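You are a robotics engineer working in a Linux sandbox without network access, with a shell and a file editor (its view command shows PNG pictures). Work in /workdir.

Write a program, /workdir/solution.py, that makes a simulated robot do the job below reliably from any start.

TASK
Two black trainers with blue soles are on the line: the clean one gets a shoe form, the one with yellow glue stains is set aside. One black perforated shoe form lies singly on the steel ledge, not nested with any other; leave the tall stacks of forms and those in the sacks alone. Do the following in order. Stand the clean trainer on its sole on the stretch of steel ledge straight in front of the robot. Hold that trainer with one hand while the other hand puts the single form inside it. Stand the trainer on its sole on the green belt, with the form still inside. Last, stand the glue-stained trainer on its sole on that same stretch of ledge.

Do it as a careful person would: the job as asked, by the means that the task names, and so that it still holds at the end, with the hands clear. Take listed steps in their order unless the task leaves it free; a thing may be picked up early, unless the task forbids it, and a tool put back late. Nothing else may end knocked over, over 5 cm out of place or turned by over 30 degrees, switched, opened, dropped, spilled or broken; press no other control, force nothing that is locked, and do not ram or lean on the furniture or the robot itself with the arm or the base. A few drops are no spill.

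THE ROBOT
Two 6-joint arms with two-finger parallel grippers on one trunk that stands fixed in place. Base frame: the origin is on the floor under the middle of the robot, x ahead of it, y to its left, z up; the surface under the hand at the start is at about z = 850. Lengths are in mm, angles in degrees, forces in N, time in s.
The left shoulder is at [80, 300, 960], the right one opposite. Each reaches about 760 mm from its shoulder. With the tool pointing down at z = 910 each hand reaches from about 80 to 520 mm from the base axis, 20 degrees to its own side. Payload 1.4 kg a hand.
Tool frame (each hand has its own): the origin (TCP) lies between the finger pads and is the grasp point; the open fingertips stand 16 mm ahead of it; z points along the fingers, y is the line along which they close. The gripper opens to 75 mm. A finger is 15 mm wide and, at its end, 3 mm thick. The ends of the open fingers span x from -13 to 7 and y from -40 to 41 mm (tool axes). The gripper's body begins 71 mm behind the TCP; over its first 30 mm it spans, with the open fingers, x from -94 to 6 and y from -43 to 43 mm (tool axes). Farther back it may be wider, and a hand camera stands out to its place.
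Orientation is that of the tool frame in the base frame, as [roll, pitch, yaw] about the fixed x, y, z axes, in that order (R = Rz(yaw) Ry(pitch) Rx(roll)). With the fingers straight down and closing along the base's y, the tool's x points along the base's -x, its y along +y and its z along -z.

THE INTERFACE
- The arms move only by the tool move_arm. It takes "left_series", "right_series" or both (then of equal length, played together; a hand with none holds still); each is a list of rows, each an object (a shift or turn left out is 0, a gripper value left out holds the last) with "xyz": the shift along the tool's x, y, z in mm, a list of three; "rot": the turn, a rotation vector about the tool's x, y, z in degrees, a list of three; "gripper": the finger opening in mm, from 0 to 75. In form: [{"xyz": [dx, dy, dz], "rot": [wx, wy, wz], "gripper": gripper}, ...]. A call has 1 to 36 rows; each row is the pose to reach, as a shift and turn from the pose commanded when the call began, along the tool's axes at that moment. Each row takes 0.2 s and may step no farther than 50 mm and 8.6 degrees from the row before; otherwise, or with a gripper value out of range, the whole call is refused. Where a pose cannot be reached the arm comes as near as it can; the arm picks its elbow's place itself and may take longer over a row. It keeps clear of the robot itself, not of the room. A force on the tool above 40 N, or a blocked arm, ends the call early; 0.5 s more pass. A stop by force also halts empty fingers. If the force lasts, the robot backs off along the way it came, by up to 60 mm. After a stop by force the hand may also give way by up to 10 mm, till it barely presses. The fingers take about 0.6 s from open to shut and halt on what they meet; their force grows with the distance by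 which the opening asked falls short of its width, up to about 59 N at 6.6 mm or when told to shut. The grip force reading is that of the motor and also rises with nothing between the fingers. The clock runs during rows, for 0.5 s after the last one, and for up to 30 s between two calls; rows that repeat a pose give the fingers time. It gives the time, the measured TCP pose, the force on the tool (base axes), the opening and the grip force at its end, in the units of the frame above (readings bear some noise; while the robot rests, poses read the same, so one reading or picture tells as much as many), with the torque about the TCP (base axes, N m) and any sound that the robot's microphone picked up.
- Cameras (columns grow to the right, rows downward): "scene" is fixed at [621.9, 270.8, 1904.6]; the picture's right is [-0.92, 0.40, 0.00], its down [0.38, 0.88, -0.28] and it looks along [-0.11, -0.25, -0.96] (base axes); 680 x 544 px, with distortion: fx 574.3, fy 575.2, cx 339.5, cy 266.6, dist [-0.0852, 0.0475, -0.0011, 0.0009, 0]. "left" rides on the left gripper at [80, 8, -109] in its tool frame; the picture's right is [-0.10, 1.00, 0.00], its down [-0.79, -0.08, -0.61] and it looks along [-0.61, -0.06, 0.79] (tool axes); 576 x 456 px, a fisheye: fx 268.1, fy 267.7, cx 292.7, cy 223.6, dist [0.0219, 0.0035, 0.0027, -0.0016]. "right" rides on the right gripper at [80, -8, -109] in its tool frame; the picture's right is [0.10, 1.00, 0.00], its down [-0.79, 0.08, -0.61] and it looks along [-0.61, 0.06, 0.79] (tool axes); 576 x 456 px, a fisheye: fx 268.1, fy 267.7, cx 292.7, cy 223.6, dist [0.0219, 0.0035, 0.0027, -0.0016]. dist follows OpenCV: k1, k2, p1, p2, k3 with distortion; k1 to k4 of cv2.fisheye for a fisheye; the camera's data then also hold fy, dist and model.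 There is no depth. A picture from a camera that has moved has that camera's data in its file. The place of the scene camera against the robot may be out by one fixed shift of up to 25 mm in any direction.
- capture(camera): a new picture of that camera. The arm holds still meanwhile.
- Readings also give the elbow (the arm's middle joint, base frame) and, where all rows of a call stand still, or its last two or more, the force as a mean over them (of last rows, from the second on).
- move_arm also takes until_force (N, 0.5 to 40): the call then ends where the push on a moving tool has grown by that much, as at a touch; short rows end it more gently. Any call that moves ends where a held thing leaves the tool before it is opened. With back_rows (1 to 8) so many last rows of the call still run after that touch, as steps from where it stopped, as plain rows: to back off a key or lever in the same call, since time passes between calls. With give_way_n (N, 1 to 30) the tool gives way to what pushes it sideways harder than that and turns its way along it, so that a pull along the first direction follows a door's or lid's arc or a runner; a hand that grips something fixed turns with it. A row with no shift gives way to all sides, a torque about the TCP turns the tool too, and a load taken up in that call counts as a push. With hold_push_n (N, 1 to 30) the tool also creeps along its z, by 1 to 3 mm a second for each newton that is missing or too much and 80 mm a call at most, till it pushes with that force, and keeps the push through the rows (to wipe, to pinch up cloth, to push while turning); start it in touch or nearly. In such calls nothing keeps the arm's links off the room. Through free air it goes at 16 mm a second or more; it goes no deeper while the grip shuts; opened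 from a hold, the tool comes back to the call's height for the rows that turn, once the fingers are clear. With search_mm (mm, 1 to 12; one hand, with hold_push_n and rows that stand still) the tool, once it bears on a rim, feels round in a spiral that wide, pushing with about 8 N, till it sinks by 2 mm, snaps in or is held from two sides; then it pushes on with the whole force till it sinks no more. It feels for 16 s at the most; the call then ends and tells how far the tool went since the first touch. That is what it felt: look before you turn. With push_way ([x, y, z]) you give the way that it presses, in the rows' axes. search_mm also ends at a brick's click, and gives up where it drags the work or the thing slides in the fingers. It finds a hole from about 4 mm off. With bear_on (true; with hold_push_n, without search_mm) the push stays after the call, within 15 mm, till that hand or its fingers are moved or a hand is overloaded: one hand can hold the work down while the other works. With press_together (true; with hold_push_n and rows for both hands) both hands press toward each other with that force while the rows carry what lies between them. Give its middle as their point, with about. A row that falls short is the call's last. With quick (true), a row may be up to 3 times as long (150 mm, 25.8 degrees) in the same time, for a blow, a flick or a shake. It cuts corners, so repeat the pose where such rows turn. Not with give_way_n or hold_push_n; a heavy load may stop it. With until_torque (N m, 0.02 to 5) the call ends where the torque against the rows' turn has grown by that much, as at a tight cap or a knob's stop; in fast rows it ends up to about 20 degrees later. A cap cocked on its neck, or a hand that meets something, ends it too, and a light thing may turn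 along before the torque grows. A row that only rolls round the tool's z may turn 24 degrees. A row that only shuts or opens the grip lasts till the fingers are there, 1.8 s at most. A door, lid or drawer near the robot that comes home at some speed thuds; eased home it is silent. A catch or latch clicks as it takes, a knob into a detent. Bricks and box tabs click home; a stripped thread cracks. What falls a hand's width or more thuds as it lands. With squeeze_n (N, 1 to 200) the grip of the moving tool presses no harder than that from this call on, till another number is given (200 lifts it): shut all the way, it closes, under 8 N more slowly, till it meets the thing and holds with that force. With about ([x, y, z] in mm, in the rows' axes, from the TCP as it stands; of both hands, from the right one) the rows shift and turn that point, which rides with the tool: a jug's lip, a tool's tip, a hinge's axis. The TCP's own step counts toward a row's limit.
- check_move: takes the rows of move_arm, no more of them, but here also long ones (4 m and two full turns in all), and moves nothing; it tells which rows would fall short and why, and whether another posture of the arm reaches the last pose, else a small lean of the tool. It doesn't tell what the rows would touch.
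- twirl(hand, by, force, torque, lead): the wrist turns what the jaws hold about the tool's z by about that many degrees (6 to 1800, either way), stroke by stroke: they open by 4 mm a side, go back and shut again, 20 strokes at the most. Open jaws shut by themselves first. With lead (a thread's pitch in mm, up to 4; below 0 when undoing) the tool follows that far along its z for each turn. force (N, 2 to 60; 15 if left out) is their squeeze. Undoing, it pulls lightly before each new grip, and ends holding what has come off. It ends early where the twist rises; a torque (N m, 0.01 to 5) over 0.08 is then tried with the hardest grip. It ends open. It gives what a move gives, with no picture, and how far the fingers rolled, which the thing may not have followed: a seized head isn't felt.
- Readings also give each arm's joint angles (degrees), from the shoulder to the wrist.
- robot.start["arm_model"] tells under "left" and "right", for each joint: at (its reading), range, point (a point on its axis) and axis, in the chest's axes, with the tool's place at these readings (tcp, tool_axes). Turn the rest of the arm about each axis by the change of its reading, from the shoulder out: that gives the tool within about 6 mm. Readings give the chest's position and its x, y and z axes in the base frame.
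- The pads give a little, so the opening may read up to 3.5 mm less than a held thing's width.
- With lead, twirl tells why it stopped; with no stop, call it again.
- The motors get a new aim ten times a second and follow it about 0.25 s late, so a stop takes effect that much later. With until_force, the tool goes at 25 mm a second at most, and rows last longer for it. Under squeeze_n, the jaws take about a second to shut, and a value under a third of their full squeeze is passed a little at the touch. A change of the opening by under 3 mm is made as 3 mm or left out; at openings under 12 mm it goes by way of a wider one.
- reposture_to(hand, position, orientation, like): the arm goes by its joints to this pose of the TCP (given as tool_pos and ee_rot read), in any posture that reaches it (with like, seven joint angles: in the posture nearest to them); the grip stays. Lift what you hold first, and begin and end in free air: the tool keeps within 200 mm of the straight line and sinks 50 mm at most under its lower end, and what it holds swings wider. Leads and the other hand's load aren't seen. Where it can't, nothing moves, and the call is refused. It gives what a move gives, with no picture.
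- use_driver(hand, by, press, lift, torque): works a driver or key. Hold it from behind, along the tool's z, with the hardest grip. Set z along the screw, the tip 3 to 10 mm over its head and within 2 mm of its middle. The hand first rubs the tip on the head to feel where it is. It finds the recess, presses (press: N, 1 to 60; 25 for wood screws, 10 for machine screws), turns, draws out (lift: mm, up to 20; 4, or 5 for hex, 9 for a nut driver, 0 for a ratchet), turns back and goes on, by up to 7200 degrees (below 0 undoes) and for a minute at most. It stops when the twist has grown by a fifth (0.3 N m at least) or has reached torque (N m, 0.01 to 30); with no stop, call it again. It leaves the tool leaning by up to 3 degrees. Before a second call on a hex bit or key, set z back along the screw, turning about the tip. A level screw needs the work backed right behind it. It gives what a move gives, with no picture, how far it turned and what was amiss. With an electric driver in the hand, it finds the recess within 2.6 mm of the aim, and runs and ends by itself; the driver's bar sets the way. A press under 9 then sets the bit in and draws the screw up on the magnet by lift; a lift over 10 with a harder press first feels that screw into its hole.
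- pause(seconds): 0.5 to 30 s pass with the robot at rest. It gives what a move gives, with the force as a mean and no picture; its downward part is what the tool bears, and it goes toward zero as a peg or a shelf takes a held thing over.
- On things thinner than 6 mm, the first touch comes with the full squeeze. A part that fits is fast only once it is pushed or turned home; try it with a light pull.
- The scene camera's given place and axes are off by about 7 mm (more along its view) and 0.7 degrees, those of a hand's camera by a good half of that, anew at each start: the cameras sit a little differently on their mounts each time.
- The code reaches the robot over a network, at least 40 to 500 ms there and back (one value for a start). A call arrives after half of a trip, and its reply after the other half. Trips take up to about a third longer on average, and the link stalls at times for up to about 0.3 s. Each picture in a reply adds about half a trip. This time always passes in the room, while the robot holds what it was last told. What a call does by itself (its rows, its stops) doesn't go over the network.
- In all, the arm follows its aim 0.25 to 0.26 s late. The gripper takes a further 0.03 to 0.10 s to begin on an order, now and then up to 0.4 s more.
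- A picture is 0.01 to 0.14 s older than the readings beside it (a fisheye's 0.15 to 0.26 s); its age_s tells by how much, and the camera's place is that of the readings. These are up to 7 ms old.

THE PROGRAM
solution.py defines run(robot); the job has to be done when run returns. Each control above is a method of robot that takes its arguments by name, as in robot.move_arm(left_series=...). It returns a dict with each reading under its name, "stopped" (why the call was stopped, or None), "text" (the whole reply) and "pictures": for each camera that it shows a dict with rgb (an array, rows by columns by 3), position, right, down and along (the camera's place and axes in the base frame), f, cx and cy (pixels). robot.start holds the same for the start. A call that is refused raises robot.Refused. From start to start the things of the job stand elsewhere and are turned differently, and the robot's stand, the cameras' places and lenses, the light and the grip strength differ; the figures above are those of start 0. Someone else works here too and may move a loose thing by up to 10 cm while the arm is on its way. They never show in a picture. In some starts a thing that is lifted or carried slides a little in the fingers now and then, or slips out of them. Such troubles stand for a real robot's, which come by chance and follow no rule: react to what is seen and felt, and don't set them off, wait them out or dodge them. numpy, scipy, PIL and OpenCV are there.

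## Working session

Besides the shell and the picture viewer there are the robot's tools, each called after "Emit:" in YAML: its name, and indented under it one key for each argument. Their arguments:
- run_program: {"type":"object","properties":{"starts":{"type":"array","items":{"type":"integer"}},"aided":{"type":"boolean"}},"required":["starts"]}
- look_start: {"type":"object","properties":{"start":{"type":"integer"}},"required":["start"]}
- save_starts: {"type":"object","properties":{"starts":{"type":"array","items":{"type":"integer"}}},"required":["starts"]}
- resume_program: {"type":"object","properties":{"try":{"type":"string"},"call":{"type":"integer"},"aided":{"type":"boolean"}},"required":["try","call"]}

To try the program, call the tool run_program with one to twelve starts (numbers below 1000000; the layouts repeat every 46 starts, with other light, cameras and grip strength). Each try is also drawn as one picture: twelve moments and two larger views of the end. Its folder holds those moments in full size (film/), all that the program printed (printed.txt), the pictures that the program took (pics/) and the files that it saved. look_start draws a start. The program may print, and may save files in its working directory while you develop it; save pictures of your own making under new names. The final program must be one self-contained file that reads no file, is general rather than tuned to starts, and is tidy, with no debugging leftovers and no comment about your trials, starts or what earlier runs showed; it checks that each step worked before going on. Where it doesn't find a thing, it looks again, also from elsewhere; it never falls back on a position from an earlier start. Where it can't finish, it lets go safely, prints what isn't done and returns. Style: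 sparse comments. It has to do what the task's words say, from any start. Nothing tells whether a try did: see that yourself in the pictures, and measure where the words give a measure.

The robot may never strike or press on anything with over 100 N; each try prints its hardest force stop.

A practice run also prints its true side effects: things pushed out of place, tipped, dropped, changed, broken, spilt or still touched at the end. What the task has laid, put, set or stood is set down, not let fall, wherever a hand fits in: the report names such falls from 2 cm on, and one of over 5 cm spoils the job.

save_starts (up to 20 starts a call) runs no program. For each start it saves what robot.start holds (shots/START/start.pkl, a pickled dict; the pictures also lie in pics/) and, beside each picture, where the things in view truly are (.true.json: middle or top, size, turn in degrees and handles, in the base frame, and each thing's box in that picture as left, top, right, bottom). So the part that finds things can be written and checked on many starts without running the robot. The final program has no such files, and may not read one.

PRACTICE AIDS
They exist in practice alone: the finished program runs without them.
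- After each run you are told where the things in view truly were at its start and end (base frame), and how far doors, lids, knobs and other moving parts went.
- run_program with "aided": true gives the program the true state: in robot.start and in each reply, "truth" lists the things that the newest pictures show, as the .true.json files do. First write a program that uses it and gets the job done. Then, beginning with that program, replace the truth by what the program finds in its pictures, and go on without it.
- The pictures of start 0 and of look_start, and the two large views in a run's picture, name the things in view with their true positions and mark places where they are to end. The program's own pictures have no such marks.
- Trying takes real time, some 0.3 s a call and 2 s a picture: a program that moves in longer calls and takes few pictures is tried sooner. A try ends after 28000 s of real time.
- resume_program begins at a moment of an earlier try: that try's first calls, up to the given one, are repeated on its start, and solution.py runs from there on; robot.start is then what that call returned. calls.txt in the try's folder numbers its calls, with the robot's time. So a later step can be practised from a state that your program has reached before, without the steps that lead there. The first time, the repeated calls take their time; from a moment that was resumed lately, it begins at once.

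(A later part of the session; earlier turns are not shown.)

```bash
cd /workdir; cat src/a_kin.py src/b_vis.py
```

```text
"""Puts the single shoe form into the clean trainer and sets the glue-stained trainer aside.

Lengths are in mm, angles in degrees, poses are 4 x 4 matrices. A trainer's or form's own frame
lies in the middle of its underside, with x toward the toe.
"""
from itertools import product

import cv2
import numpy as np
from scipy.interpolate import CubicSpline
from scipy.spatial.transform import Rotation as Rot

SIDE = {"left": 1, "right": -1}
TABLE = 850.0
X, Y, Z = range(3)


class Setback(Exception):
    """A step did not work out."""


# ---------------------------------------------------------------- poses and kinematics

def shift(x=0.0, y=0.0, z=0.0):
    T = np.zeros(np.broadcast(x, y, z).shape + (4, 4)) + np.eye(4)
    T[..., 0, 3], T[..., 1, 3], T[..., 2, 3] = x, y, z
    return T


def spin(axis, angle):
    a, i, j = np.radians(angle), (axis + 1) % 3, (axis + 2) % 3
    T = np.zeros(np.shape(a) + (4, 4)) + np.eye(4)
    T[..., i, i] = T[..., j, j] = np.cos(a)
    T[..., j, i], T[..., i, j] = np.sin(a), -np.sin(a)
    return T


def pose(R, p):
    T = shift(*p)
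    T[:3, :3] = R
    return T


def inv(T):
    return np.linalg.inv(T)


def place(T, points):
    return np.asarray(points) @ np.swapaxes(T[..., :3, :3], -1, -2) + T[..., None, :3, 3]


def stand(x, y, heading, z=TABLE):
    return shift(x, y, z) @ spin(Z, heading)


def tool(x, y, z, azimuth, pitch, roll=0.0):
    """Fingers toward the azimuth, pitched below level; at roll 0 they close level, camera below."""
    return shift(x, y, z) @ spin(Z, azimuth) @ spin(Y, 90 + pitch) @ spin(Z, roll)


def heading(T):
    return np.degrees(np.arctan2(T[..., 1, 0], T[..., 0, 0]))


def tilt(T):
    return np.degrees(np.arccos(np.clip(T[..., 2, 2], -1, 1)))


def wrap(angle):
    return (angle + 180) % 360 - 180


def turned(A, B):
    return np.degrees(Rot.from_matrix(B[..., :3, :3] @ np.swapaxes(A[..., :3, :3], -1, -2)).as_rotvec())


def apart(A, B):
    return np.linalg.norm(A[..., :3, 3] - B[..., :3, 3], axis=-1), np.linalg.norm(turned(A, B), axis=-1)


def blend(A, B, shares):
    v = np.radians(turned(A, B))
    return np.array([pose(Rot.from_rotvec(v * s).as_matrix() @ A[:3, :3], (1 - s) * A[:3, 3] + s * B[:3, 3])
                     for s in shares])


def straight(A, B, step=25.0):
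    distance, angle = apart(A, B)
    n = int(max(distance / step, angle / min(6, step / 3))) + 1
    return blend(A, B, np.arange(1, n + 1) / n)


UPPER_ARM, FOREARM, ELBOW_BEND, WRIST = 264.0, 252.2, 13.76, 73.8
FLANGE = shift(43.3, 0, 166.7)
LOW = np.array([-148.0, -88, 2, -88, -88, -118])
HIGH = np.array([173.0, 118, 175, 88, 88, 118])


def arm_base(hand):
    return np.array([60.0, 300 * SIDE[hand], 960])


def forward(hand, q):
    """The poses of the tool, the wrist, the forearm and the upper arm."""
    q = np.moveaxis(q, -1, 0)
    upper = shift(*arm_base(hand)) @ spin(Z, q[0]) @ shift(20) @ spin(Y, q[1])
    fore = upper @ shift(z=UPPER_ARM) @ spin(Y, q[2])
    wrist = fore @ spin(Y, -ELBOW_BEND) @ shift(z=FOREARM) @ spin(Y, q[3] + ELBOW_BEND)
    return wrist @ shift(z=WRIST) @ spin(X, -q[4]) @ spin(Z, q[5]) @ FLANGE, wrist, fore, upper


def inverse(hand, T):
    """Joint angles, and how far (mm or degrees) they are from the arm's limits; negative beyond them."""
    palm = T @ inv(FLANGE)
    x, y, z = np.moveaxis(palm[..., :3, 3] - arm_base(hand), -1, 0)
    swing = np.degrees(np.arctan2(y, x))
    R = spin(Z, -swing) @ palm
    yaw = np.degrees(np.arcsin(np.clip(R[..., 1, 2], -1, 1)))
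    pitch = np.arctan2(R[..., 0, 2], R[..., 2, 2]) % (2 * np.pi)
    roll = heading(spin(X, yaw) @ spin(Y, -np.degrees(pitch)) @ R)
    r, h = np.hypot(x, y) - 20 - WRIST * np.sin(pitch), z - WRIST * np.cos(pitch)
    bend = np.arccos(np.clip((r * r + h * h - UPPER_ARM**2 - FOREARM**2) / (2 * UPPER_ARM * FOREARM), -1, 0.997))
    lean = np.degrees(np.arctan2(r, h) - np.arctan2(FOREARM * np.sin(bend), UPPER_ARM + FOREARM * np.cos(bend)))
    elbow = np.degrees(bend) + ELBOW_BEND
    q = np.stack([swing, lean, elbow, np.degrees(pitch) - lean - elbow, yaw, roll], -1)
    return q, np.minimum(UPPER_ARM + FOREARM - np.hypot(r, h), np.minimum(q - LOW, HIGH - q).min(-1))


def attainable(hand, T):
    return forward(hand, np.clip(inverse(hand, T)[0], LOW + 0.5, HIGH - 0.5))[0]


# ---------------------------------------------------------------- collisions and routes

FINGER_BALLS = np.array([(-1, 2, 9, 8), (-7, 4, -12, 14), (-14, 8, -36, 19), (-8, 12, -58, 18), (-50, 8, -58, 22)], float)
HAND_BALLS = np.array([(-18, 22, -88, 26), (-18, -22, -88, 26), (-68, 22, -88, 28), (-68, -22, -88, 28),
                       (-43, 0, -128, 34), (80, 0, -113, 22), (45, 0, -128, 16), (10, 0, -135, 16)], float)
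LINK_BALLS = [np.array([(0, 0, 37, 38), (0, 0, 74, 37), (-45, 0, 74, 35)], float),
              np.array([(0, 0, 0, 47), (-50, 0, 35, 50), (-60, 0, 85, 37), (-60, 0, 125, 33), (-60, 0, 165, 33),
                        (-60, 0, 205, 36), (-60, 0, 245, 41)], float),
              np.array([(0, 0, 140, 32), (0, 0, 205, 38)], float)]
ARM_BALLS = len(HAND_BALLS) + sum(map(len, LINK_BALLS))


def balls(hand, q, gap, load=np.zeros((0, 4))):
    """Centres and radii of balls that cover the arm, those of the fingers and their load first."""
    finger = FINGER_BALLS + [0, gap / 2, 0, 0]
    groups = [np.r_[finger, finger * [1, -1, 1, 1], load, HAND_BALLS], *LINK_BALLS]
    centres = [place(T, group[:, :3]) for T, group in zip(forward(hand, q), groups)]
    return np.concatenate(centres, -2), np.concatenate(groups)[:, 3]


def between(one, other):
    (a, a_radii), (b, b_radii) = one, other
    squares = (a * a).sum(-1)[..., None] + (b * b).sum(-1)[..., None, :] - 2 * a @ np.swapaxes(b, -1, -2)
    return (np.sqrt(np.maximum(squares, 0)) - a_radii[:, None] - b_radii).min((-1, -2))


def distance_to(blocks, T, points):
    """Distance to a thing at T. Each of its upright blocks is (back, front, radius, top) along its x."""
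    x, y, z = np.moveaxis(place(inv(T), points), -1, 0)
    nearest = np.inf
    for back, front, radius, top in blocks:
        side, over = np.sqrt((x - np.clip(x, back, front))**2 + y * y) - radius, z - top
        outside = np.sqrt(np.maximum(side, 0)**2 + np.maximum(over, 0)**2)
        nearest = np.minimum(nearest, outside + np.minimum(np.maximum(side, over), 0))
    return nearest


def route(start, goal, room, low, high, scale, margin):
    """Corners of a path from start to goal on which room(states) keeps the margin, or None."""
    ends = np.array([start, goal])
    at_ends = room(ends)

    def free(a, b):
        states = np.linspace(a, b, int(np.abs((b - a) * scale).max() / 14) + 2)
        away = np.linalg.norm((states[:, None] - ends) * scale, axis=-1)
        return (room(states) >= np.minimum(margin, (at_ends - 2 + 0.08 * away).min(1))).all()

    if free(start, goal):
        return [start, goal]
    rng = np.random.default_rng(0)
    trees = [([start], [None]), ([goal], [None])]

    def grow(tree, target, longest):
        nodes, parents = tree
        distance = np.linalg.norm((np.array(nodes) - target) * scale, axis=1)
        k = int(np.argmin(distance))
        new = nodes[k] + (target - nodes[k]) * min(1, longest / max(distance[k], 1e-6))
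        if not free(nodes[k], new):
            return False
        nodes.append(new)
        parents.append(k)
        return True

    def branch(tree):
        k, nodes = len(tree[0]) - 1, []
        while k is not None:
            nodes.append(tree[0][k])
            k = tree[1][k]
        return nodes

    for i in range(1500):
        near = start + (goal - start) * rng.random() + rng.normal(size=len(start)) * (40 + i / 3) / scale
        one, other = trees[i % 2], trees[1 - i % 2]
        if grow(one, np.clip(near, low, high), 90) and grow(other, one[0][-1], np.inf):
            path = branch(trees[0])[::-1] + branch(trees[1])[1:]
            break
    else:
        return None
    for _ in range(60):
        if len(path) > 2:
            i, j = np.sort(rng.choice(len(path) - 1, 2, replace=False))
            a, b = (path[k] + (path[k + 1] - path[k]) * rng.random() for k in (i, j))
            if j > i + 1 and free(path[i], path[j + 1]):
                path[i + 1:j + 1] = []
            elif free(a, b):
                path[i + 1:j + 1] = [a, b]
    corners = [0]
    while corners[-1] < len(path) - 1:
        k = corners[-1]
        corners.append(next((j for j in range(len(path) - 1, k + 1, -1) if free(path[k], path[j])), k + 1))
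    return [path[k] for k in corners]


def rows_along(corners, to_pose, step=30.0):
    """Tool poses along a path in short steps, slower at its corners."""
    path = []
    for a, b in zip(corners, corners[1:]):
        fine = to_pose(np.linspace(a, b, 21))
        distance, angle = apart(fine[:-1], fine[1:])
        n = int(20 * max(distance.max() / step, angle.max() / (step / 4.6))) + 1
        shares = np.r_[0.4, np.arange(n) + 1, n + 0.6, n + 1] / (n + 1)
        path += list(to_pose(a + np.outer(shares, b - a)))
    return path


# ---------------------------------------------------------------- pictures and outlines

BLACK, BLUE, WHITE, MIXED, HIDDEN = 1, 2, 3, 4, 5


class Camera:
    def __init__(self, pic):
        self.rgb = pic["rgb"]
        self.f = np.array([pic["f"], pic.get("fy", pic["f"])])
        self.c = np.array([pic["cx"], pic["cy"]])
        self.k = np.array(pic.get("dist", np.zeros(5)), float)
        self.fisheye = pic.get("model") == "fisheye"
        axes = np.array([pic["right"], pic["down"], pic["along"]], float).T
        self.T = pose(Rot.from_matrix(axes).as_matrix(), pic["position"])
        self.pivot = self.T[:3, 3]
        self.img = cv2.GaussianBlur(self.rgb.astype(np.float32), (0, 0), 0.7)
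        self.cues = cues(self.img)
        self.blind = np.zeros(self.rgb.shape[:2], np.uint8)
        if self.fisheye:
            y, x = np.indices(self.blind.shape)
            self.blind[np.hypot(x - self.c[0], y - self.c[1]) > 1.12 * self.f[0]] = 1

    def pixels(self, P):
        k = self.k
        if self.fisheye:
            r = np.hypot(P[..., 0], P[..., 1]) + 1e-9
            a = np.minimum(np.arctan2(r, P[..., 2]), 1.7)
            s = a * a
            n = P[..., :2] * (a * (1 + s * (k[0] + s * (k[1] + s * (k[2] + s * k[3])))) / r)[..., None]
        else:
            x, y = P[..., 0] / P[..., 2], P[..., 1] / P[..., 2]
            s = x * x + y * y
            m = 1 + s * (k[0] + s * (k[1] + s * k[4]))
            n = np.stack([x * m + 2 * k[2] * x * y + k[3] * (s + 2 * x * x),
                          y * m + k[2] * (s + 2 * y * y) + 2 * k[3] * x * y], -1)
        return n * self.f + self.c

    def project(self, P):
        return self.pixels(place(inv(self.T), P))

    def moved(self, error):
        """The camera's pose if its carrier is turned and shifted by this much."""
        return shift(*self.pivot) @ nudge(error) @ shift(*-self.pivot) @ self.T

    def lookup(self, mask, P, unseen):
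        """The mask's values at these points of the room."""
        uv = np.round(self.project(P)).astype(int)
        u, v = np.moveaxis(np.clip(uv, 0, np.array(mask.shape[::-1]) - 1), -1, 0)
        return np.where((u == uv[..., 0]) & (v == uv[..., 1]) & (self.blind[v, u] == 0), mask[v, u], unseen)

    def ray(self, uv):
        uv = np.asarray(uv, float).reshape(-1, 1, 2)
        K = np.array([[self.f[0], 0, self.c[0]], [0, self.f[1], self.c[1]], [0, 0, 1]])
        n = (cv2.fisheye.undistortPoints if self.fisheye else cv2.undistortPoints)(uv, K, self.k)[:, 0]
        return np.c_[n, np.ones(len(n))] @ self.T[:3, :3].T

    def on_plane(self, uv, z):
        d = self.ray(uv)
        return self.T[:3, 3] + d * ((z - self.T[2, 3]) / d[:, 2:])


def sample(img, uv):
    uv = uv.astype(np.float32)
    return cv2.remap(img, uv[..., 0], uv[..., 1], cv2.INTER_LINEAR, borderMode=cv2.BORDER_REPLICATE)


def cues(rgb):
    r, g, b = rgb[..., 0], rgb[..., 1], rgb[..., 2]
    return {BLACK: -np.log(np.maximum(np.maximum(r, g), b) + 12),
            BLUE: 2 * (b - 0.6 * r - 0.4 * g) / (b + 0.6 * r + 0.4 * g + 30),
            WHITE: np.log(np.minimum(np.minimum(r, g), b) + 12)}


class Mesh:
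    """Quads between closed rings of points, each quad with a colour class."""

    def __init__(self, parts):
        points, quads, labels, self.part = [], [], [], []
        for n, (rings, label) in enumerate(parts):
            rings = np.asarray(rings, float)
            i = np.arange(rings[..., 0].size).reshape(rings.shape[:2]) + sum(map(len, points))
            j = np.roll(i, -1, 1)
            quads.append(np.stack([i[:-1], i[1:], j[1:], j[:-1]], -1).reshape(-1, 4))
            labels.append(np.broadcast_to(label, i[:-1].shape).ravel())
            points.append(rings.reshape(-1, 3))
        self.points, self.quads, self.labels = map(np.concatenate, (points, quads, labels))
        sides = {}
        for f, quad in enumerate(self.quads):
            for a, b in zip(quad, np.roll(quad, -1)):
                sides.setdefault((min(a, b), max(a, b)), []).append(f)
        self.edges = np.array(list(sides))
        self.sides = np.array([(f[0], f[-1]) for f in sides.values()])

    def draw(self, cam, T):
        """Face numbers (from 1) as the camera sees the mesh at T, in the camera's frame."""
        P = place(T, self.points)
        uv, Q = cam.pixels(P), P[self.quads]
        mid = Q.mean(1)
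        front = np.einsum("ij,ij->i", np.cross(Q[:, 2] - Q[:, 0], Q[:, 3] - Q[:, 1]), mid) < 0
        depth = np.linalg.norm(mid, axis=1)
        faces = np.zeros(cam.rgb.shape[:2], np.uint16)
        corners = np.round(uv * 16).astype(np.int32)[self.quads]
        for f in np.argsort(-depth):
            if front[f] and mid[f, 2] > 0:
                cv2.fillConvexPoly(faces, corners[f], int(f) + 1, shift=4)
        return faces, uv, front, depth

    def outline(self, cam, T):
        """Visible edges between colour classes: edge, picture normal, cue, sign and length."""
        faces, uv, front, depth = self.draw(cam, T)
        a, b = self.sides.T
        e = np.flatnonzero((front[a] != front[b]) | (front[a] & ((a == b) | (self.labels[a] != self.labels[b]))))
        face = np.where(front[a[e]], a[e], b[e])
        p, q = uv[self.edges[e, 0]], uv[self.edges[e, 1]]
        mid, length = (p + q) / 2, np.linalg.norm(p - q, axis=1)
        normal = (p - q)[:, ::-1] * [1, -1] / (length[:, None] + 1e-9)
        normal *= np.sign(np.einsum("ij,ij->i", mid - uv[self.quads[face]].mean(1), normal))[:, None]
        label = np.r_[0, self.labels][faces]
        label[cam.blind > 0] = HIDDEN
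        size = np.array(faces.shape[::-1])
        at = lambda img, s: img[tuple(np.clip(np.round(mid + s * normal), 0, size - 1).astype(int).T[::-1])]
        inner, outer = self.labels[face], at(label, 2.2)
        seen = (np.abs(np.r_[0, depth][at(faces, -0.5)] - depth[face]) < 25) & (at(label, -1.5) == inner)
        seen &= (outer != inner) & (outer < MIXED) & (inner < MIXED) & (at(label, 4) != HIDDEN)
        seen &= (mid > 4).all(1) & (mid < size - 5).all(1) & (length > 0.3)
        cue = np.maximum(inner, outer)
        return e[seen], normal[seen], cue[seen], np.where(cue == inner, 1, -1)[seen], length[seen]


def find_edges(cam, mid, normal, cue, sign, reach):
    """Distance along each normal to the nearest strong edge of the right kind, and its strength."""
    s = np.arange(-reach - 2, reach + 2.1, 0.5)
    line = mid[:, None] + s[:, None] * normal[:, None]
    side = normal[:, None, ::-1] * [1, -1]
    rgb = sum(sample(cam.img, line + t * side) for t in (-1, 0, 1)) / 3
    c = cues(rgb)
    c = np.choose(cue[:, None] - 1, [c[BLACK], c[BLUE], c[WHITE]]) * sign[:, None]
    gate = np.clip((c[:, :-8] - c[:, 8:]) / 0.35, 0, 1)
    slope = np.linalg.norm(rgb[:, 2:-6] - rgb[:, 6:-2], axis=2)
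    s = s[4:-4]
    peak = (slope >= np.roll(slope, 1, 1)) & (slope > np.roll(slope, -1, 1))
    peak[:, [0, -1]] = False
    strength = peak * gate * np.minimum(slope / 25, 1)
    k = np.clip(np.argmax(strength * (1 + slope / 200) * np.exp(-(s / reach) ** 2), 1), 1, len(s) - 2)
    i = np.arange(len(k))
    a, b, c = slope[i, k - 1], slope[i, k], slope[i, k + 1]
    return s[k] + 0.25 * np.clip((c - a) / np.maximum(2 * b - a - c, 1e-6), -1, 1), strength[i, k]


def measure(view, x, reach):
    """How far the picture's edges lie from the outline as a function of x, their strengths and lengths."""
    cam, mesh, model = view
    e, normal, cue, sign, length = mesh.outline(cam, model(x))
    if len(e) < 12:
        return lambda v: np.zeros(1), np.zeros(1), np.ones(1)
    P = mesh.points[mesh.edges[e]].mean(1)
    mid = cam.pixels(place(model(x), P))
    found, strength = find_edges(cam, mid, normal, cue, sign, reach)
    return lambda v: found + ((mid - cam.pixels(place(model(v), P))) * normal).sum(1), strength, length


def refine(views, x, sigma, reaches=(8, 6, 4, 3, 2.5, 2.5), centre=None):
    """Fits x so that in each view (camera, mesh, model) the mesh at model(x) lies on the picture's edges.
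    Returns x and for each view the share of the outline that fits."""
    x, sigma = np.array(x, float), np.asarray(sigma, float)
    centre = x.copy() if centre is None else centre
    for reach in reaches:
        parts = [measure(view, x, reach) for view in views]
        misses = lambda v: np.concatenate([miss(v) for miss, _, _ in parts])
        weight = np.concatenate([strength * np.minimum(length, 12) / 12 for _, strength, length in parts])
        r = misses(x)
        J = np.stack([(r - misses(x + d)) / 0.05 for d in np.eye(len(x)) * 0.05], 1)
        for _ in range(3):
            w = weight / (1 + (r / (0.3 * reach)) ** 2) / (0.25 * reach)
            x += np.linalg.solve(J.T * w @ J + np.diag(sigma**-2), J.T @ (w * r) - (x - centre) / sigma**2)
            r = misses(x)
    return x, np.array([np.average((np.abs(miss(x)) < 1.6) & (strength > 0.25), weights=length)
                        for miss, strength, length in parts])


def slide(view, x, sigma, radius, step=2):
    """Slides the mesh's outline over the picture to where it fits best. Returns x and the score there."""
    cam, mesh, model = view
    sigma = np.asarray(sigma, float)
    e, normal, cue, sign, length = mesh.outline(cam, model(x))
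    if len(e) < 12:
        return x, 0.0
    P = mesh.points[mesh.edges[e]].mean(1)
    at = lambda v: cam.pixels(place(model(v), P))
    g = np.arange(-(radius // step), radius // step + 1) * step
    shifts = np.stack(np.meshgrid(g, g), -1).reshape(-1, 2)
    score = np.zeros(len(shifts))
    mid = at(x)
    for kind in np.unique(cue):
        m = cue == kind
        spot, out = mid[m] + shifts[:, None], normal[m] * sign[m, None] * (1 + step)
        drop = sample(cam.cues[kind], spot - out) - sample(cam.cues[kind], spot + out)
        score += np.clip(drop / 0.5, -0.5, 1) @ length[m] / length.sum()
    k = np.argmax(score * (1 - 0.1 * (shifts**2).sum(1) / radius**2))
    target, start = (mid + shifts[k]).ravel(), x
    for _ in range(3):
        now = at(x).ravel()
        J = np.stack([(at(x + d).ravel() - now) / 0.05 for d in np.eye(len(x)) * 0.05], 1)
        w = 2 / len(P)
        x = x + np.linalg.solve(w * J.T @ J + np.diag(sigma ** -2.0), w * J.T @ (target - now) - (x - start) / sigma**2)
    return x, score[k]


def ring(half, n=3):
    """A smooth closed ring from its left half, given from the heel to the toe."""
    half = np.asarray(half, float)
    loop = np.r_[half, half[-2:0:-1] * [1, -1, 1], half[:1]]
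    return CubicSpline(np.arange(len(loop)), loop, bc_type="periodic")(np.arange(0, len(loop) - 1 - 1e-6, 1 / n))


def circle(r, z, n=12):
    a = np.arange(n) * -2 * np.pi / n
    return np.c_[r * np.cos(a), r * np.sin(a), np.full(n, z)]


def trainer_mesh(table):
    rings = np.array([ring(np.transpose(r)) for r in table])
    floor = lambda r: r * [1, 0, 1]
    x = (rings[2, :, 0] + np.roll(rings[2, :, 0], -1)) / 2
    label = np.full((len(rings) + 1, len(x)), BLACK)
    label[:3] = label[-1] = BLUE
    label[3, (x > -103) & (x < 112)] = MIXED
    dial = np.array([circle(r, z) for r, z in ((12.5, -5), (12.5, 5), (0, 5))]) @ spin(Y, 8)[:3, :3].T + [48.8, 0, 81]
    tongue = ring([(-24, 0, 56), (-20, 16, 55), (-8, 28, 56), (10, 29, 63), (27, 19, 70), (32, 0, 74)], 2)
    tab = [[(x - 2, y, z), (x + 2, y, z + 1), (x + 2, -y, z + 1), (x - 2, -y, z)]
           for x, y, z in ((-118, 6, 84), (-127, 6, 106), (-127, 0, 107))]
    return Mesh([([floor(rings[0]), *rings, floor(rings[-1])], label), (dial, WHITE), ([tongue, floor(tongue)], BLACK), (tab, BLACK)])


def form_mesh(table, bulge=(0.8, 0.9)):
    x, w, h = CubicSpline(np.arange(table.shape[1]), table, axis=1)(np.arange(0, table.shape[1] - 0.9, 0.5))[:, :, None]
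    a = np.radians(np.linspace(0, 180, 13))
    y = np.sign(np.cos(a)) * np.abs(np.cos(a)) ** bulge[0]
    y, z = w * np.r_[1, y, -1], 4 + (h - 4) * np.r_[0, np.abs(np.sin(a)) ** bulge[1], 0]
    z[:, [0, -1]] = 0
    rings = np.stack(np.broadcast_arrays(x, y, z), -1)
    label = np.full((len(rings), rings.shape[1]), BLACK)
    label[0] = label[:, -1] = MIXED
    return Mesh([([rings[0] * [1, 0, 1], *rings][::-1], label[::-1])])


def finger_mesh():
    z = np.linspace(16, -50, 19)
    back, front, thick, inner = (np.interp(-z, [-16, -12, 5, 22, 40, 50], row) for row in (
        [-8, -11, -24, -37, -51, -59], [4.9, 7.6, 3.4, 7.3, 6.7, 7.1], [-0.7, 1.5, 7.4, 8.8, 16.8, 20.9],
        [38.2, 37.8, 37.9, 38.4, 38.9, 38.4]))
    rings = np.stack([np.c_[front, inner, z], np.c_[front, inner + thick, z],
                      np.c_[back, inner + 0.6 * thick, z], np.c_[back, inner, z]], 1)
    rings = np.r_[[0 * rings[0] + rings[0].mean(0)], rings]
    label = np.full((19, 4), BLACK)
    label[-1] = MIXED
    return Mesh([(rings, label), (rings[:, ::-1] * [1, -1, 1], label)])


def nudge(v):
    return pose(Rot.from_rotvec(np.radians(v[:3])).as_matrix(), v[3:])


def finger_points(gap):
    one = np.array([(5, 0, 17), (-8, 0, 17), (5, 3, 17), (6, 9, -5), (-24, 0, -5), (7, 23, -40), (8, 26, -62), (8, 0, -62), (-70, 0, -62)])
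    return [(one + [0, gap / 2, 0]) * [1, s, 1] for s in (1, -1)]


def hide(cam, points, margin=3):
    """Marks what lies behind the hull of these points (camera frame) as not to be looked at."""
    mask = np.zeros_like(cam.blind)
    dense = (points[:, None] + points[None]).reshape(-1, 3) / 2
    dense = dense[dense[:, 2] > 5]
    if len(dense):
        cv2.fillConvexPoly(mask, cv2.convexHull(np.round(cam.pixels(dense)).astype(np.int32)), 1)
        cam.blind |= cv2.dilate(mask, np.ones((2 * margin + 1,) * 2, np.uint8))


# Trainer: x, y, z of nine half rings from the sole up, over the collar and down to the insole.
TRAINER = trainer_mesh([
    [[-124, -118, -103, -84, -55, -20, 15, 50, 86, 110, 123, 128], [0, 19, 31, 37, 36, 33, 38, 42, 39, 29, 15, 0], [12, 7, 1, 0, 0, 0, 0, 0, 5, 9, 13, 14]],
    [[-126, -121, -108, -84, -55, -20, 15, 50, 86, 113, 126, 131], [0, 20, 35, 43, 43, 38, 44, 48, 45, 35, 19, 0], [18, 13, 8, 6, 5, 6, 5, 6, 10, 17, 21, 22]],
    [[-119, -115, -103, -84, -55, -20, 15, 50, 84, 108, 122, 127], [0, 18, 30, 37, 37, 35, 39, 43, 38, 27, 14, 0], [40, 40, 40, 38, 33, 29, 25, 23, 24, 29, 33, 36]],
    [[-119, -114, -102, -85, -55, -20, 15, 48, 79, 99, 111, 115], [0, 17, 30, 39, 41, 39, 40, 42, 37, 27, 14, 0], [60, 61, 60, 59, 60, 60, 60, 57, 53, 51, 51, 50]],
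    [[-114, -110, -100, -84, -58, -28, 3, 32, 57, 70, 76, 78], [0, 16, 28, 35, 38, 39, 38, 35, 29, 21, 10, 0], [87, 85, 79, 72, 68, 69, 68, 66, 67, 67, 68, 67]],
    [[-115, -112, -101, -85, -60, -32, -5, 14, 26, 34, 38, 39], [0, 17, 30, 39, 41, 39, 38, 35, 27, 18, 10, 0], [93, 93, 87, 81, 75, 74, 74, 72, 74, 75, 77, 77]],
    [[-110, -108, -99, -84, -59, -32, -5, 11, 22, 28, 31, 32], [0, 16, 28, 35, 37, 38, 37, 31, 23, 16, 8, 0], [98, 98, 93, 87, 79, 80, 78, 72, 74, 75, 76, 76]],
    [[-103, -101, -94, -83, -60, -32, -5, 10, 20, 26, 29, 30], [0, 13, 21, 27, 32, 33, 34, 29, 21, 15, 7, 0], [93, 94, 89, 83, 77, 77, 75, 70, 70, 72, 73, 73]],
    [[-112, -109, -99, -85, -60, -32, -5, 10, 20, 26, 29, 30], [0, 15, 27, 34, 37, 35, 35, 34, 28, 18, 9, 0], [33, 31, 27, 24, 22, 22, 22, 22, 22, 23, 22, 22]],
])
# Form: half width and height along its length.
FORM = form_mesh(np.array([[-62.3, -50.0, -32.0, -12.0, 10.0, 32.0, 48.0, 58.0, 62.5], [21.0, 25.5, 30.8, 33.7, 33.7, 30.5, 24.3, 15.4, 0.0], [37.5, 39.5, 38.3, 34.6, 28.3, 19.2, 9.8, 6.3, 3.3]]), (0.66, 2.1))
OPEN_FINGERS = finger_mesh()
```

```bash
cd /workdir; cat src/bb_find.py src/bc_plan.py
```

```text
# ---------------------------------------------------------------- finding things

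MESH = {"clean": TRAINER, "stained": TRAINER, "form": FORM}
CELL = 5.0
GRID = np.stack(np.meshgrid(np.arange(200, 1101, CELL), np.arange(-900, 901, CELL), indexing="ij"), -1)


def grid_at(z):
    return np.dstack([GRID, np.full(GRID.shape[:2], z)])


def dark_mask(cam):
    value = cam.img.max(2)
    dark = (value < 0.5 * np.median(value)) & (cam.img[..., 1] < 1.35 * cam.img[..., 0] + 10)
    return cv2.morphologyEx(dark.astype(np.uint8), cv2.MORPH_CLOSE, np.ones((5, 5), np.uint8))


def silhouette(cam, mesh, T):
    return mesh.draw(cam, inv(cam.T) @ T)[0] > 0


def peaks(score, least, spacing, most):
    score, spots = score.copy(), []
    while len(spots) < most and score.max() > least:
        spots.append(GRID[np.unravel_index(score.argmax(), score.shape)])
        score[np.linalg.norm(GRID - spots[-1], axis=-1) < spacing] = 0
    return spots


def search(cam, mesh, spots, offset, radius):
    """Fits the standing mesh near these spots. Returns pairs of share and pose, best first, none overlapping."""
    back = inv(cam.T)
    view, sigma = (cam, mesh, lambda x: back @ stand(*x)), [40, 40, 8]
    fits = []
    for spot in spots:
        starts = [np.r_[(stand(*spot, h) @ shift(-offset))[:2, 3], h] for h in range(0, 360, 15)]
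        for x, score in sorted((slide(view, x, sigma, radius) for x in starts), key=lambda fit: -fit[1])[:4]:
            if score > 0.2:
                x, (share,) = refine([view], x, sigma, (6, 4, 2.5, 2.5))
                fits.append((share + 0.5 * slide(view, x, sigma, 1, 1)[1], stand(*x)))
    kept = []
    for share, T in sorted(fits, key=lambda fit: -fit[0]):
        if all(apart(T, other)[0] > 85 for _, other in kept):
            kept.append((share, T))
    return kept


def yellow_share(cam, T):
    r, g, b = cam.img[silhouette(cam, TRAINER, T)].T
    return np.mean((r > 1.8 * b + 15) & (g > 1.4 * b + 10) & (r > 0.9 * g))


def find_trainers(cam, expected=()):
    blue = cam.lookup(cam.cues[BLUE] > 0.42, grid_at(TABLE + 25), False)
    spots = peaks(cv2.GaussianBlur(blue.astype(np.float32), (0, 0), 3), 0.12, 70, 6)
    return search(cam, TRAINER, spots + [(T @ shift(-50))[:2, 3] for T in expected], -50, 30)


def find_forms(cam, trainers):
    dark = dark_mask(cam)
    for T in trainers:
        dark[silhouette(cam, TRAINER, T)] = 0
    dark = cam.lookup(dark, grid_at(TABLE + 18), 0.5).astype(np.float32)
    blob = cv2.GaussianBlur(dark, (0, 0), 4) - cv2.GaussianBlur(dark, (0, 0), 12)
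    blob[(GRID[..., 0] < 290) | (GRID[..., 0] > 800) | (np.abs(GRID[..., 1]) > 560)] = 0
    return search(cam, FORM, peaks(blob, 0.3, 60, 6), 0, 12)


def align(scene, hands, things):
    """Fits the things and the errors of all cameras together, and corrects the cameras.
    Returns the things, the scene camera's error and the hand cameras that agree with it."""
    names, n = list(things), 3 * len(things)
    hand_sigma, errors, cams = [3, 3, 3, 7, 7, 7], [np.zeros(6)], [scene]
    for cam in hands:
        views = [(cam, MESH[k], lambda e, k=k, cam=cam: inv(cam.moved(e)) @ things[k]) for k in names]
        loose = [3, 3, 3, 15, 15, 8]
        fits = [refine(views, refine([view], slide(view, np.zeros(6), loose, 44)[0], loose)[0], loose)
                for view in views]
        error, shares = max(fits, key=lambda fit: fit[1].sum())
        if shares.sum() > 1.3:
            errors.append(error)
            cams.append(cam)
    model = lambda i, j: lambda x: inv(cams[i].moved(x[n + 6 * i:n + 6 * i + 6])) @ stand(*x[3 * j:3 * j + 3])
    views = [(cam, MESH[k], model(i, j)) for i, cam in enumerate(cams) for j, k in enumerate(names)]
    x = np.concatenate([[*things[k][:2, 3], heading(things[k])] for k in names] + errors)
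    sigma = [100, 100, 20] * len(names) + [0.7, 0.7, 0.7, 15, 15, 15] + hand_sigma * (len(cams) - 1)
    x, shares = refine(views, x, sigma, (4, 3, 2.5, 2.5), np.r_[x[:n], 0 * x[n:]])
    for cam, error in zip(cams, x[n:].reshape(-1, 6)):
        cam.T = cam.moved(error)
    align.shares, align.x = shares, x
    return {k: stand(*x[3 * j:3 * j + 3]) for j, k in enumerate(names)}, x[n:n + 6], cams[1:]


def find_ledge(cam, depth=250):
    """The x of the ledge's middle, from its two long edges."""
    x, y = np.meshgrid(np.arange(200.0, 760), np.arange(-300.0, 500, 5), indexing="ij")
    top = sample(cam.cues[WHITE], cam.project(np.dstack([x, y, 0 * x + TABLE])))
    step = np.clip(top[6:] - top[:-6], -0.4, 0.4).mean(1)
    return x[np.argmax(np.abs(step[:-depth]) - step[depth:]) + 3, 0] + depth / 2


def find_stacks(cams, ledge):
    """Cells of the ledge over which no camera sees through a column of more than a trainer's height."""
    solid = np.abs(GRID[..., 0] - ledge) < 135
    for cam in cams:
        dark = cv2.dilate(dark_mask(cam), np.ones((3, 3), np.uint8))
        clear = sum(1 - cam.lookup(dark, grid_at(TABLE + z), 1) for z in range(6, 140, 12))
        solid &= clear < 2
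    return cv2.morphologyEx(solid.astype(np.uint8), cv2.MORPH_OPEN, np.ones((5, 5), np.uint8))


# ---------------------------------------------------------------- planning

TRAINER_BLOCKS = [(-124, -120, 10, 112), (-96, -92, 32, 98), (-82, 40, 46, 86), (40, 86, 46, 68)]
BLOCKS = {"clean": TRAINER_BLOCKS, "stained": TRAINER_BLOCKS, "form": [(-36, 30, 34, 40)]}
TRAINER_BALLS = np.array([(x, 0, 45, 46) for x in (-86, -43, 0, 43, 86)], float)
BODY = {"clean": TRAINER_BALLS, "stained": TRAINER_BALLS,
        "form": np.array([(-42, 0, 16, 32), (-8, 0, 12, 35), (30, 0, 8, 33)], float)}
SHELF = [(-380, 380, 110, 50)], stand(25, 0, 90)


class Grasp:
    """A way to take a thing: the tool's pose in the thing's frame and the poses that lead there."""

    def __init__(self, kind, T, cost, approach):
        self.kind, self.T, self.cost = kind, T, cost
        self.opening, self.squeeze, self.gaps, self.lift = {
            "wall": (34, 200, (2, 14), 30), "form": (75, 25, (58, 71), 22),
            "tab": (40, 200, (7, 21), 8), "dial": (42, 25, (17, 28), 6)}[kind]
        self.carries = kind in ("wall", "form")
        self.poses = np.array([shift(*-back * T[:2, 2], up) @ T for back, up in approach] + [T])


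def wall_grasp(y, azimuth, pitch):
    return Grasp("wall", tool(-46 if azimuth else -52, y, 63, azimuth, pitch), 1.0, [(35, 56), (0, 38)])


def tab_grasp(azimuth, pitch):
    askew = abs(azimuth) > 40
    T = tool(-125, 0, 105 if askew else 102, azimuth, pitch) @ shift(z=-7)
    return Grasp("tab", T, 1.0 + abs(azimuth) / 60 + 2 * askew, [(60, 18), (22, 8)])


def dial_grasp(azimuth, pitch):
    T = tool(48.8, 0, 83, azimuth, pitch) @ shift(z=-np.interp(pitch, [10, 25], [8, 2]))
    return Grasp("dial", T, 1.6 + abs(wrap(azimuth - 180)) / 200, [(60, 28), (16, 18)])


def form_grasp(x, azimuth, pitch):
    T = tool(x, 0, 1 + 4 * max(np.cos(np.radians(pitch)), 0), azimuth, pitch) @ shift(z=-16)
    return Grasp("form", T, 1.0 + abs(pitch - 90) / 150, [(0, 55), (0, 22)])


def nose(x, z, slope):
    """The form's pose in the trainer's frame, by the place of its tip and its slope."""
    return shift(x, 0, z) @ spin(Y, slope) @ shift(-62.5)


TRAINER_GRASPS = ([wall_grasp(y, 0, pitch) for y in (-37, 37) for pitch in (45, 55, 68, 82, 98)]
                  + [wall_grasp(y, 180, pitch) for y in (-37, 37) for pitch in (53, 65, 80)]
                  + [tab_grasp(azimuth, pitch) for azimuth in (-15, 0, 15) for pitch in (10, 22)]
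                  + [tab_grasp(azimuth, 4) for azimuth in (-90, -78, 78, 90)]
                  + [dial_grasp(azimuth, pitch) for azimuth in range(75, 286, 10) for pitch in (11, 16, 25)])
FORM_GRASPS = [form_grasp(-10, azimuth, pitch) for azimuth in (0, 180) for pitch in (52, 65, 80, 95, 110)]
GRASPS = {"clean": TRAINER_GRASPS, "stained": TRAINER_GRASPS, "form": FORM_GRASPS}
HOLDS = [Grasp("tab", tool(-133, 0, 101, 0, pitch), 0, [(45, 14), (22, 6)]) for pitch in (10, 17, 24)]
FILLS = [form_grasp(-20, 180, pitch) for pitch in (90, 100, 110)]
# The tip goes down behind the tongue, lifts it, and goes on under it.
INSERTION = np.array([nose(*step) for step in [
    (-38, 108, 52), (-38, 58, 51), (-28, 35, 47), (-12, 33, 43), (-2, 60, 40), (10, 66, 40), (22, 32, 42), (38, 26, 40)]])


def load(name, G):
    return np.c_[place(inv(G), BODY[name][:, :3]), BODY[name][:, 3]]


def toll(slack, room):
    return np.where((slack > 0.3) & (room > 3), 2 * np.exp(-np.abs(slack) / 7) + 4 * np.exp(-np.abs(room) / 9), np.inf)


class World:
    """Where the things, the ledge and the stacks are, and which moves they leave open."""

    def __init__(self, things, ledge, stacks):
        self.things, self.ledge = things, ledge
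        self.to_stacks = cv2.distanceTransform(1 - stacks, cv2.DIST_L2, 5) * CELL - CELL / 2
        y, taken = GRID[0, :, 1], np.r_[1, stacks.any(0)[1:-1], 1] > 0
        ends = zip(y[taken], y[taken][1:])
        self.right, self.left = min(((a, b) for a, b in ends if b - a > 350), key=lambda end: abs(sum(end)))
        self.failed = {}

    def clearance(self, points, skip=()):
        i, j = np.moveaxis(np.clip(np.round((points[..., :2] - GRID[0, 0]) / CELL).astype(int), 0,
                                   np.array(GRID.shape[:2]) - 1), -1, 0)
        nearest = np.minimum(self.to_stacks[i, j], distance_to(*SHELF, points))
        for name, T in self.things.items():
            if name not in skip:
                nearest = np.minimum(nearest, distance_to(BLOCKS[name], T, points))
        return nearest

    def room(self, arm_balls, skip=()):
        """Free space round an arm. Above the table, which is known best, less of it is asked for."""
        centres, radii = arm_balls
        above = (centres[..., 2] - TABLE - radii)[..., -ARM_BALLS:]
        return np.minimum((self.clearance(centres, skip) - radii).min(-1), 2 * above.min(-1) + 18)

    def berth(self, name, P, skip=()):
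        """Free space round a thing at the poses P."""
        centres = place(P, BODY[name][:, :3])
        return (self.clearance(centres, [name, *skip]) - BODY[name][:, 3]).min(-1)

    def within(self, name, P, near, far):
        """How far a thing keeps inside these bounds in x, and between the stacks."""
        x, y, _ = np.moveaxis(place(P, BODY[name][:, :3]), -1, 0)
        return (np.minimum.reduce([x - near, far - x, y - self.right, self.left - y]) - BODY[name][:, 3]).min(-1)

    def on_ledge(self, name, P):
        return self.within(name, P, self.ledge - 125, self.ledge + 125)

    def on_belt(self, name, P):
        return self.within(name, P, self.ledge + 140, self.ledge + 680)

    def placements(self, name, skip=()):
        x = np.arange(self.ledge - 80, self.ledge + 90 if name == "form" else 790, 20)
        P = stand(*np.meshgrid(x, np.arange(self.right, self.left, 30), np.arange(0, 360, 15))).reshape(-1, 4, 4)
        P = P[self.within(name, P, self.ledge - 130, np.inf) > 22]
        return P[self.berth(name, P, skip) > 25]

    def strain(self, hand, poses, gap, skip):
        """The cost of going through each series of tool poses; infinite where the arm can't."""
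        q, slack = inverse(hand, poses)
        slack, room = slack.min(-1), np.zeros(len(poses))
        room[slack > 0] = self.room(balls(hand, q[slack > 0][:, [0, -1]], gap), skip).min(-1)
        return toll(slack, room)

    def use(self, hand, grasp, name, P, skip=()):
        return self.strain(hand, P[:, None] @ grasp.poses, grasp.opening, [name, *skip])

    def way(self, hand, name, G, start, goal, lift):
        """Tool poses that take a thing held at G from start to goal, low over the table, or None."""
        to_thing = lambda s: stand(*np.moveaxis(s, -1, 0))

        def room(states):
            P = to_thing(states)
            q, slack = inverse(hand, P @ G)
            space = np.minimum(self.room(balls(hand, q, 30), [name]), self.berth(name, P))
            return np.where(slack > 0.1, np.minimum(space, 8 + 2 * slack), -99)

        first, last = (np.array([*T[:2, 3], heading(T), TABLE + up]) for T, up in zip((start, goal), lift))
        turn = wrap(last[2] - first[2])
        for last[2] in first[2] + turn, first[2] + turn - 360 * np.sign(turn):
            q = inverse(hand, to_thing(np.linspace(first, last, 30)) @ G)[0]
            if np.abs(np.diff(q[:, 5])).max() < 90:
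                high = TABLE + (75 if lift[0] else lift[1])
                corners = route(first, last, room, [self.ledge - 120, self.right, -720, TABLE + lift[0]],
                                [900, self.left, 720, high], np.array([1, 1, 2.2, 3]), 18)
                return corners and rows_along(corners, lambda s: to_thing(s) @ G, 26 if lift[0] else 13)

    def next_move(self, name, P, value):
        """The first move of the cheapest way to bring a thing to one of the poses P, given what each is worth."""
        now = self.things[name]
        pairs = list(product(SIDE, GRASPS[name]))
        costs = {(hand, grasp): self.use(hand, grasp, name, P) for hand, grasp in pairs if grasp.carries}
        for _ in range(2):
            value = np.minimum.reduce([value] + [grasp.cost + c + (c + value).min() for (_, grasp), c in costs.items()])
        value = np.minimum(value, 12 + np.linalg.norm(P[:, :2, 3] - [self.ledge, 0], axis=1) / 50)
        distance, turn = apart(now, P)
        firsts = [(grasp.cost + self.use(hand, grasp, name, now[None])[0] + self.failed.get((name, hand, grasp.kind), 0),
                   hand, grasp) for hand, grasp in pairs]
        options = []
        for first, hand, grasp in sorted(firsts, key=lambda option: option[0])[:12]:
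            if first < np.inf:
                if grasp.carries:
                    total = costs[hand, grasp] + distance / 2000 + turn / 600
                else:
                    # The end that trails is not dragged up the step from the belt to the ledge.
                    trailing = place(np.r_[P, [now]], [(-60 * np.sign(grasp.T[0, 3]), 0, 0)])[:, 0, 0]
                    near = (trailing[:-1] > min(self.ledge + 165, trailing[-1] - 10)) & (distance < 320)
                    near &= turn < (50 if grasp.kind == "dial" else 100)
                    total = np.where(near, distance / 400 + turn / 120, np.inf)
                    total[near] += self.use(hand, grasp, name, P[near])
                total = np.where((distance > 15) | (turn > 12), first + total + value, np.inf)
                options += [(total[i], hand, grasp, P[i]) for i in np.argsort(total)[[0, 1, 6]] if total[i] < np.inf]
        for total, hand, grasp, goal in sorted(options, key=lambda option: option[0])[:12]:
            if self.way(hand, name, grasp.T, now, goal, (grasp.lift * grasp.carries, grasp.lift)):
                self.total = total
                return hand, grasp, goal
        raise Setback(f"found no way to move the {name}")

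    def setups(self, S):
        """For each choice of the filling hand and its grasp: the cost at each station S, and the hold to use."""
        skip = ["clean", "form"]
        for hand, holder in ("left", "right"), ("right", "left"):
            holds = np.array([hold.cost + self.use(holder, hold, "clean", S, skip) for hold in HOLDS])
            holding = balls(holder, inverse(holder, S @ np.array([hold.T for hold in HOLDS])[holds.argmin(0)])[0], 14)
            for fill in FILLS:
                poses = S[:, None] @ INSERTION[[0, 2, 5, 7]] @ fill.T
                cost = holds.min(0) + self.strain(hand, poses, 70, skip)
                cost += toll(99, between(balls(hand, inverse(hand, poses[:, 1])[0], 70), holding) + 25)
                yield hand, fill, cost, holds.argmin(0), holding

    def fetching(self, hand, fill, F, S, holding):
        """The cost of taking the form at F while the trainer is held at S; one of the two is a single pose."""
        cost = self.use(hand, fill, "form", F, ["clean"])
        centres, radii = balls(hand, inverse(hand, F @ fill.T)[0], 75, load("form", fill.T))
        room = np.minimum((distance_to(TRAINER_BLOCKS, S, centres) - radii).min(-1), between((centres, radii), holding))
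        return cost + toll(99, room - 12)

    def stations(self, name, skip=()):
        """Places for a trainer on the ledge, and their cost: straight ahead and well inside is best."""
        S = self.placements(name, skip)
        return S[self.on_ledge(name, S) > 15]

    def off_centre(self, name, S):
        y = S[:, 1, 3]
        inside = np.minimum(y - self.right - 40, self.left - y)
        return np.abs(y) / 500 + 3 * np.exp(-np.maximum(inside - 130, 0) / 25) + np.exp(-self.on_ledge(name, S) / 10)

    def staging(self):
        """What is to be moved next before the form can be put in, or the hands' parts if all is ready."""
        here, form = self.things["clean"], self.things["form"]
        S, F = self.stations("clean", ["form"]), self.placements("form", ["clean"])
        F = F[self.on_ledge("form", F) > 22]
        handy = np.minimum.reduce([self.use(hand, grasp, "clean", S, ["form"])
                                   for hand, grasp in product(SIDE, TRAINER_GRASPS) if grasp.carries])
        S, extra = S[handy < np.inf], handy[handy < np.inf] + 1.5
        if self.on_ledge("clean", here) > -5:
            S, extra = np.r_[S, [here]], np.r_[extra, 0]
        extra += self.off_centre("clean", S)
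        ready, by_trainer, by_form = (np.inf,), np.full(len(S), np.inf), np.full(len(F), np.inf)
        for hand, fill, cost, hold, (centres, radii) in self.setups(S):
            cost += extra + self.failed.get(("form", hand, "fill"), 0)
            total = cost + self.fetching(hand, fill, form[None], S, (centres, radii))
            by_trainer = np.minimum(by_trainer, total)
            if (S[-1] == here).all() and total[-1] < ready[0]:
                ready = total[-1], hand, fill, HOLDS[hold[-1]]
            for i in np.argsort(cost)[[0, 3]]:
                if cost[i] < np.inf:
                    by_form = np.minimum(by_form, cost[i] + self.fetching(hand, fill, F, S[i], (centres[i], radii)))
        self.info = ready[0], by_trainer.min(), by_form.min() + 1.5
        if ready[0] <= min(by_trainer.min(), by_form.min() + 1.5) + 0.5 and ready[0] < np.inf:
            return None, ready[1:]
        if by_trainer.min() < by_form.min() + 1.5:
            return "clean", self.toward("clean", S, by_trainer)
        free = self.berth("form", F) > 25
        return "form", self.toward("form", F[free], by_form[free])

    def toward(self, name, goals, value):
        if not (value < np.inf).any():
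            raise Setback(f"found no place for the {name}")
        P = self.placements(name)
        return self.next_move(name, np.r_[goals, P], np.r_[value - value.min(), np.full(len(P), np.inf)])

    def to_belt(self):
        P = self.placements("clean")
        P = P[self.on_belt("clean", P) > 12]
        crowding = 3 * np.exp(-self.berth("clean", P) / 50)
        return self.toward("clean", P, crowding + 2 * np.exp(-self.on_belt("clean", P) / 40))

    def to_ledge(self):
        S = self.stations("stained")
        return self.toward("stained", S, 2 * self.off_centre("stained", S))
```

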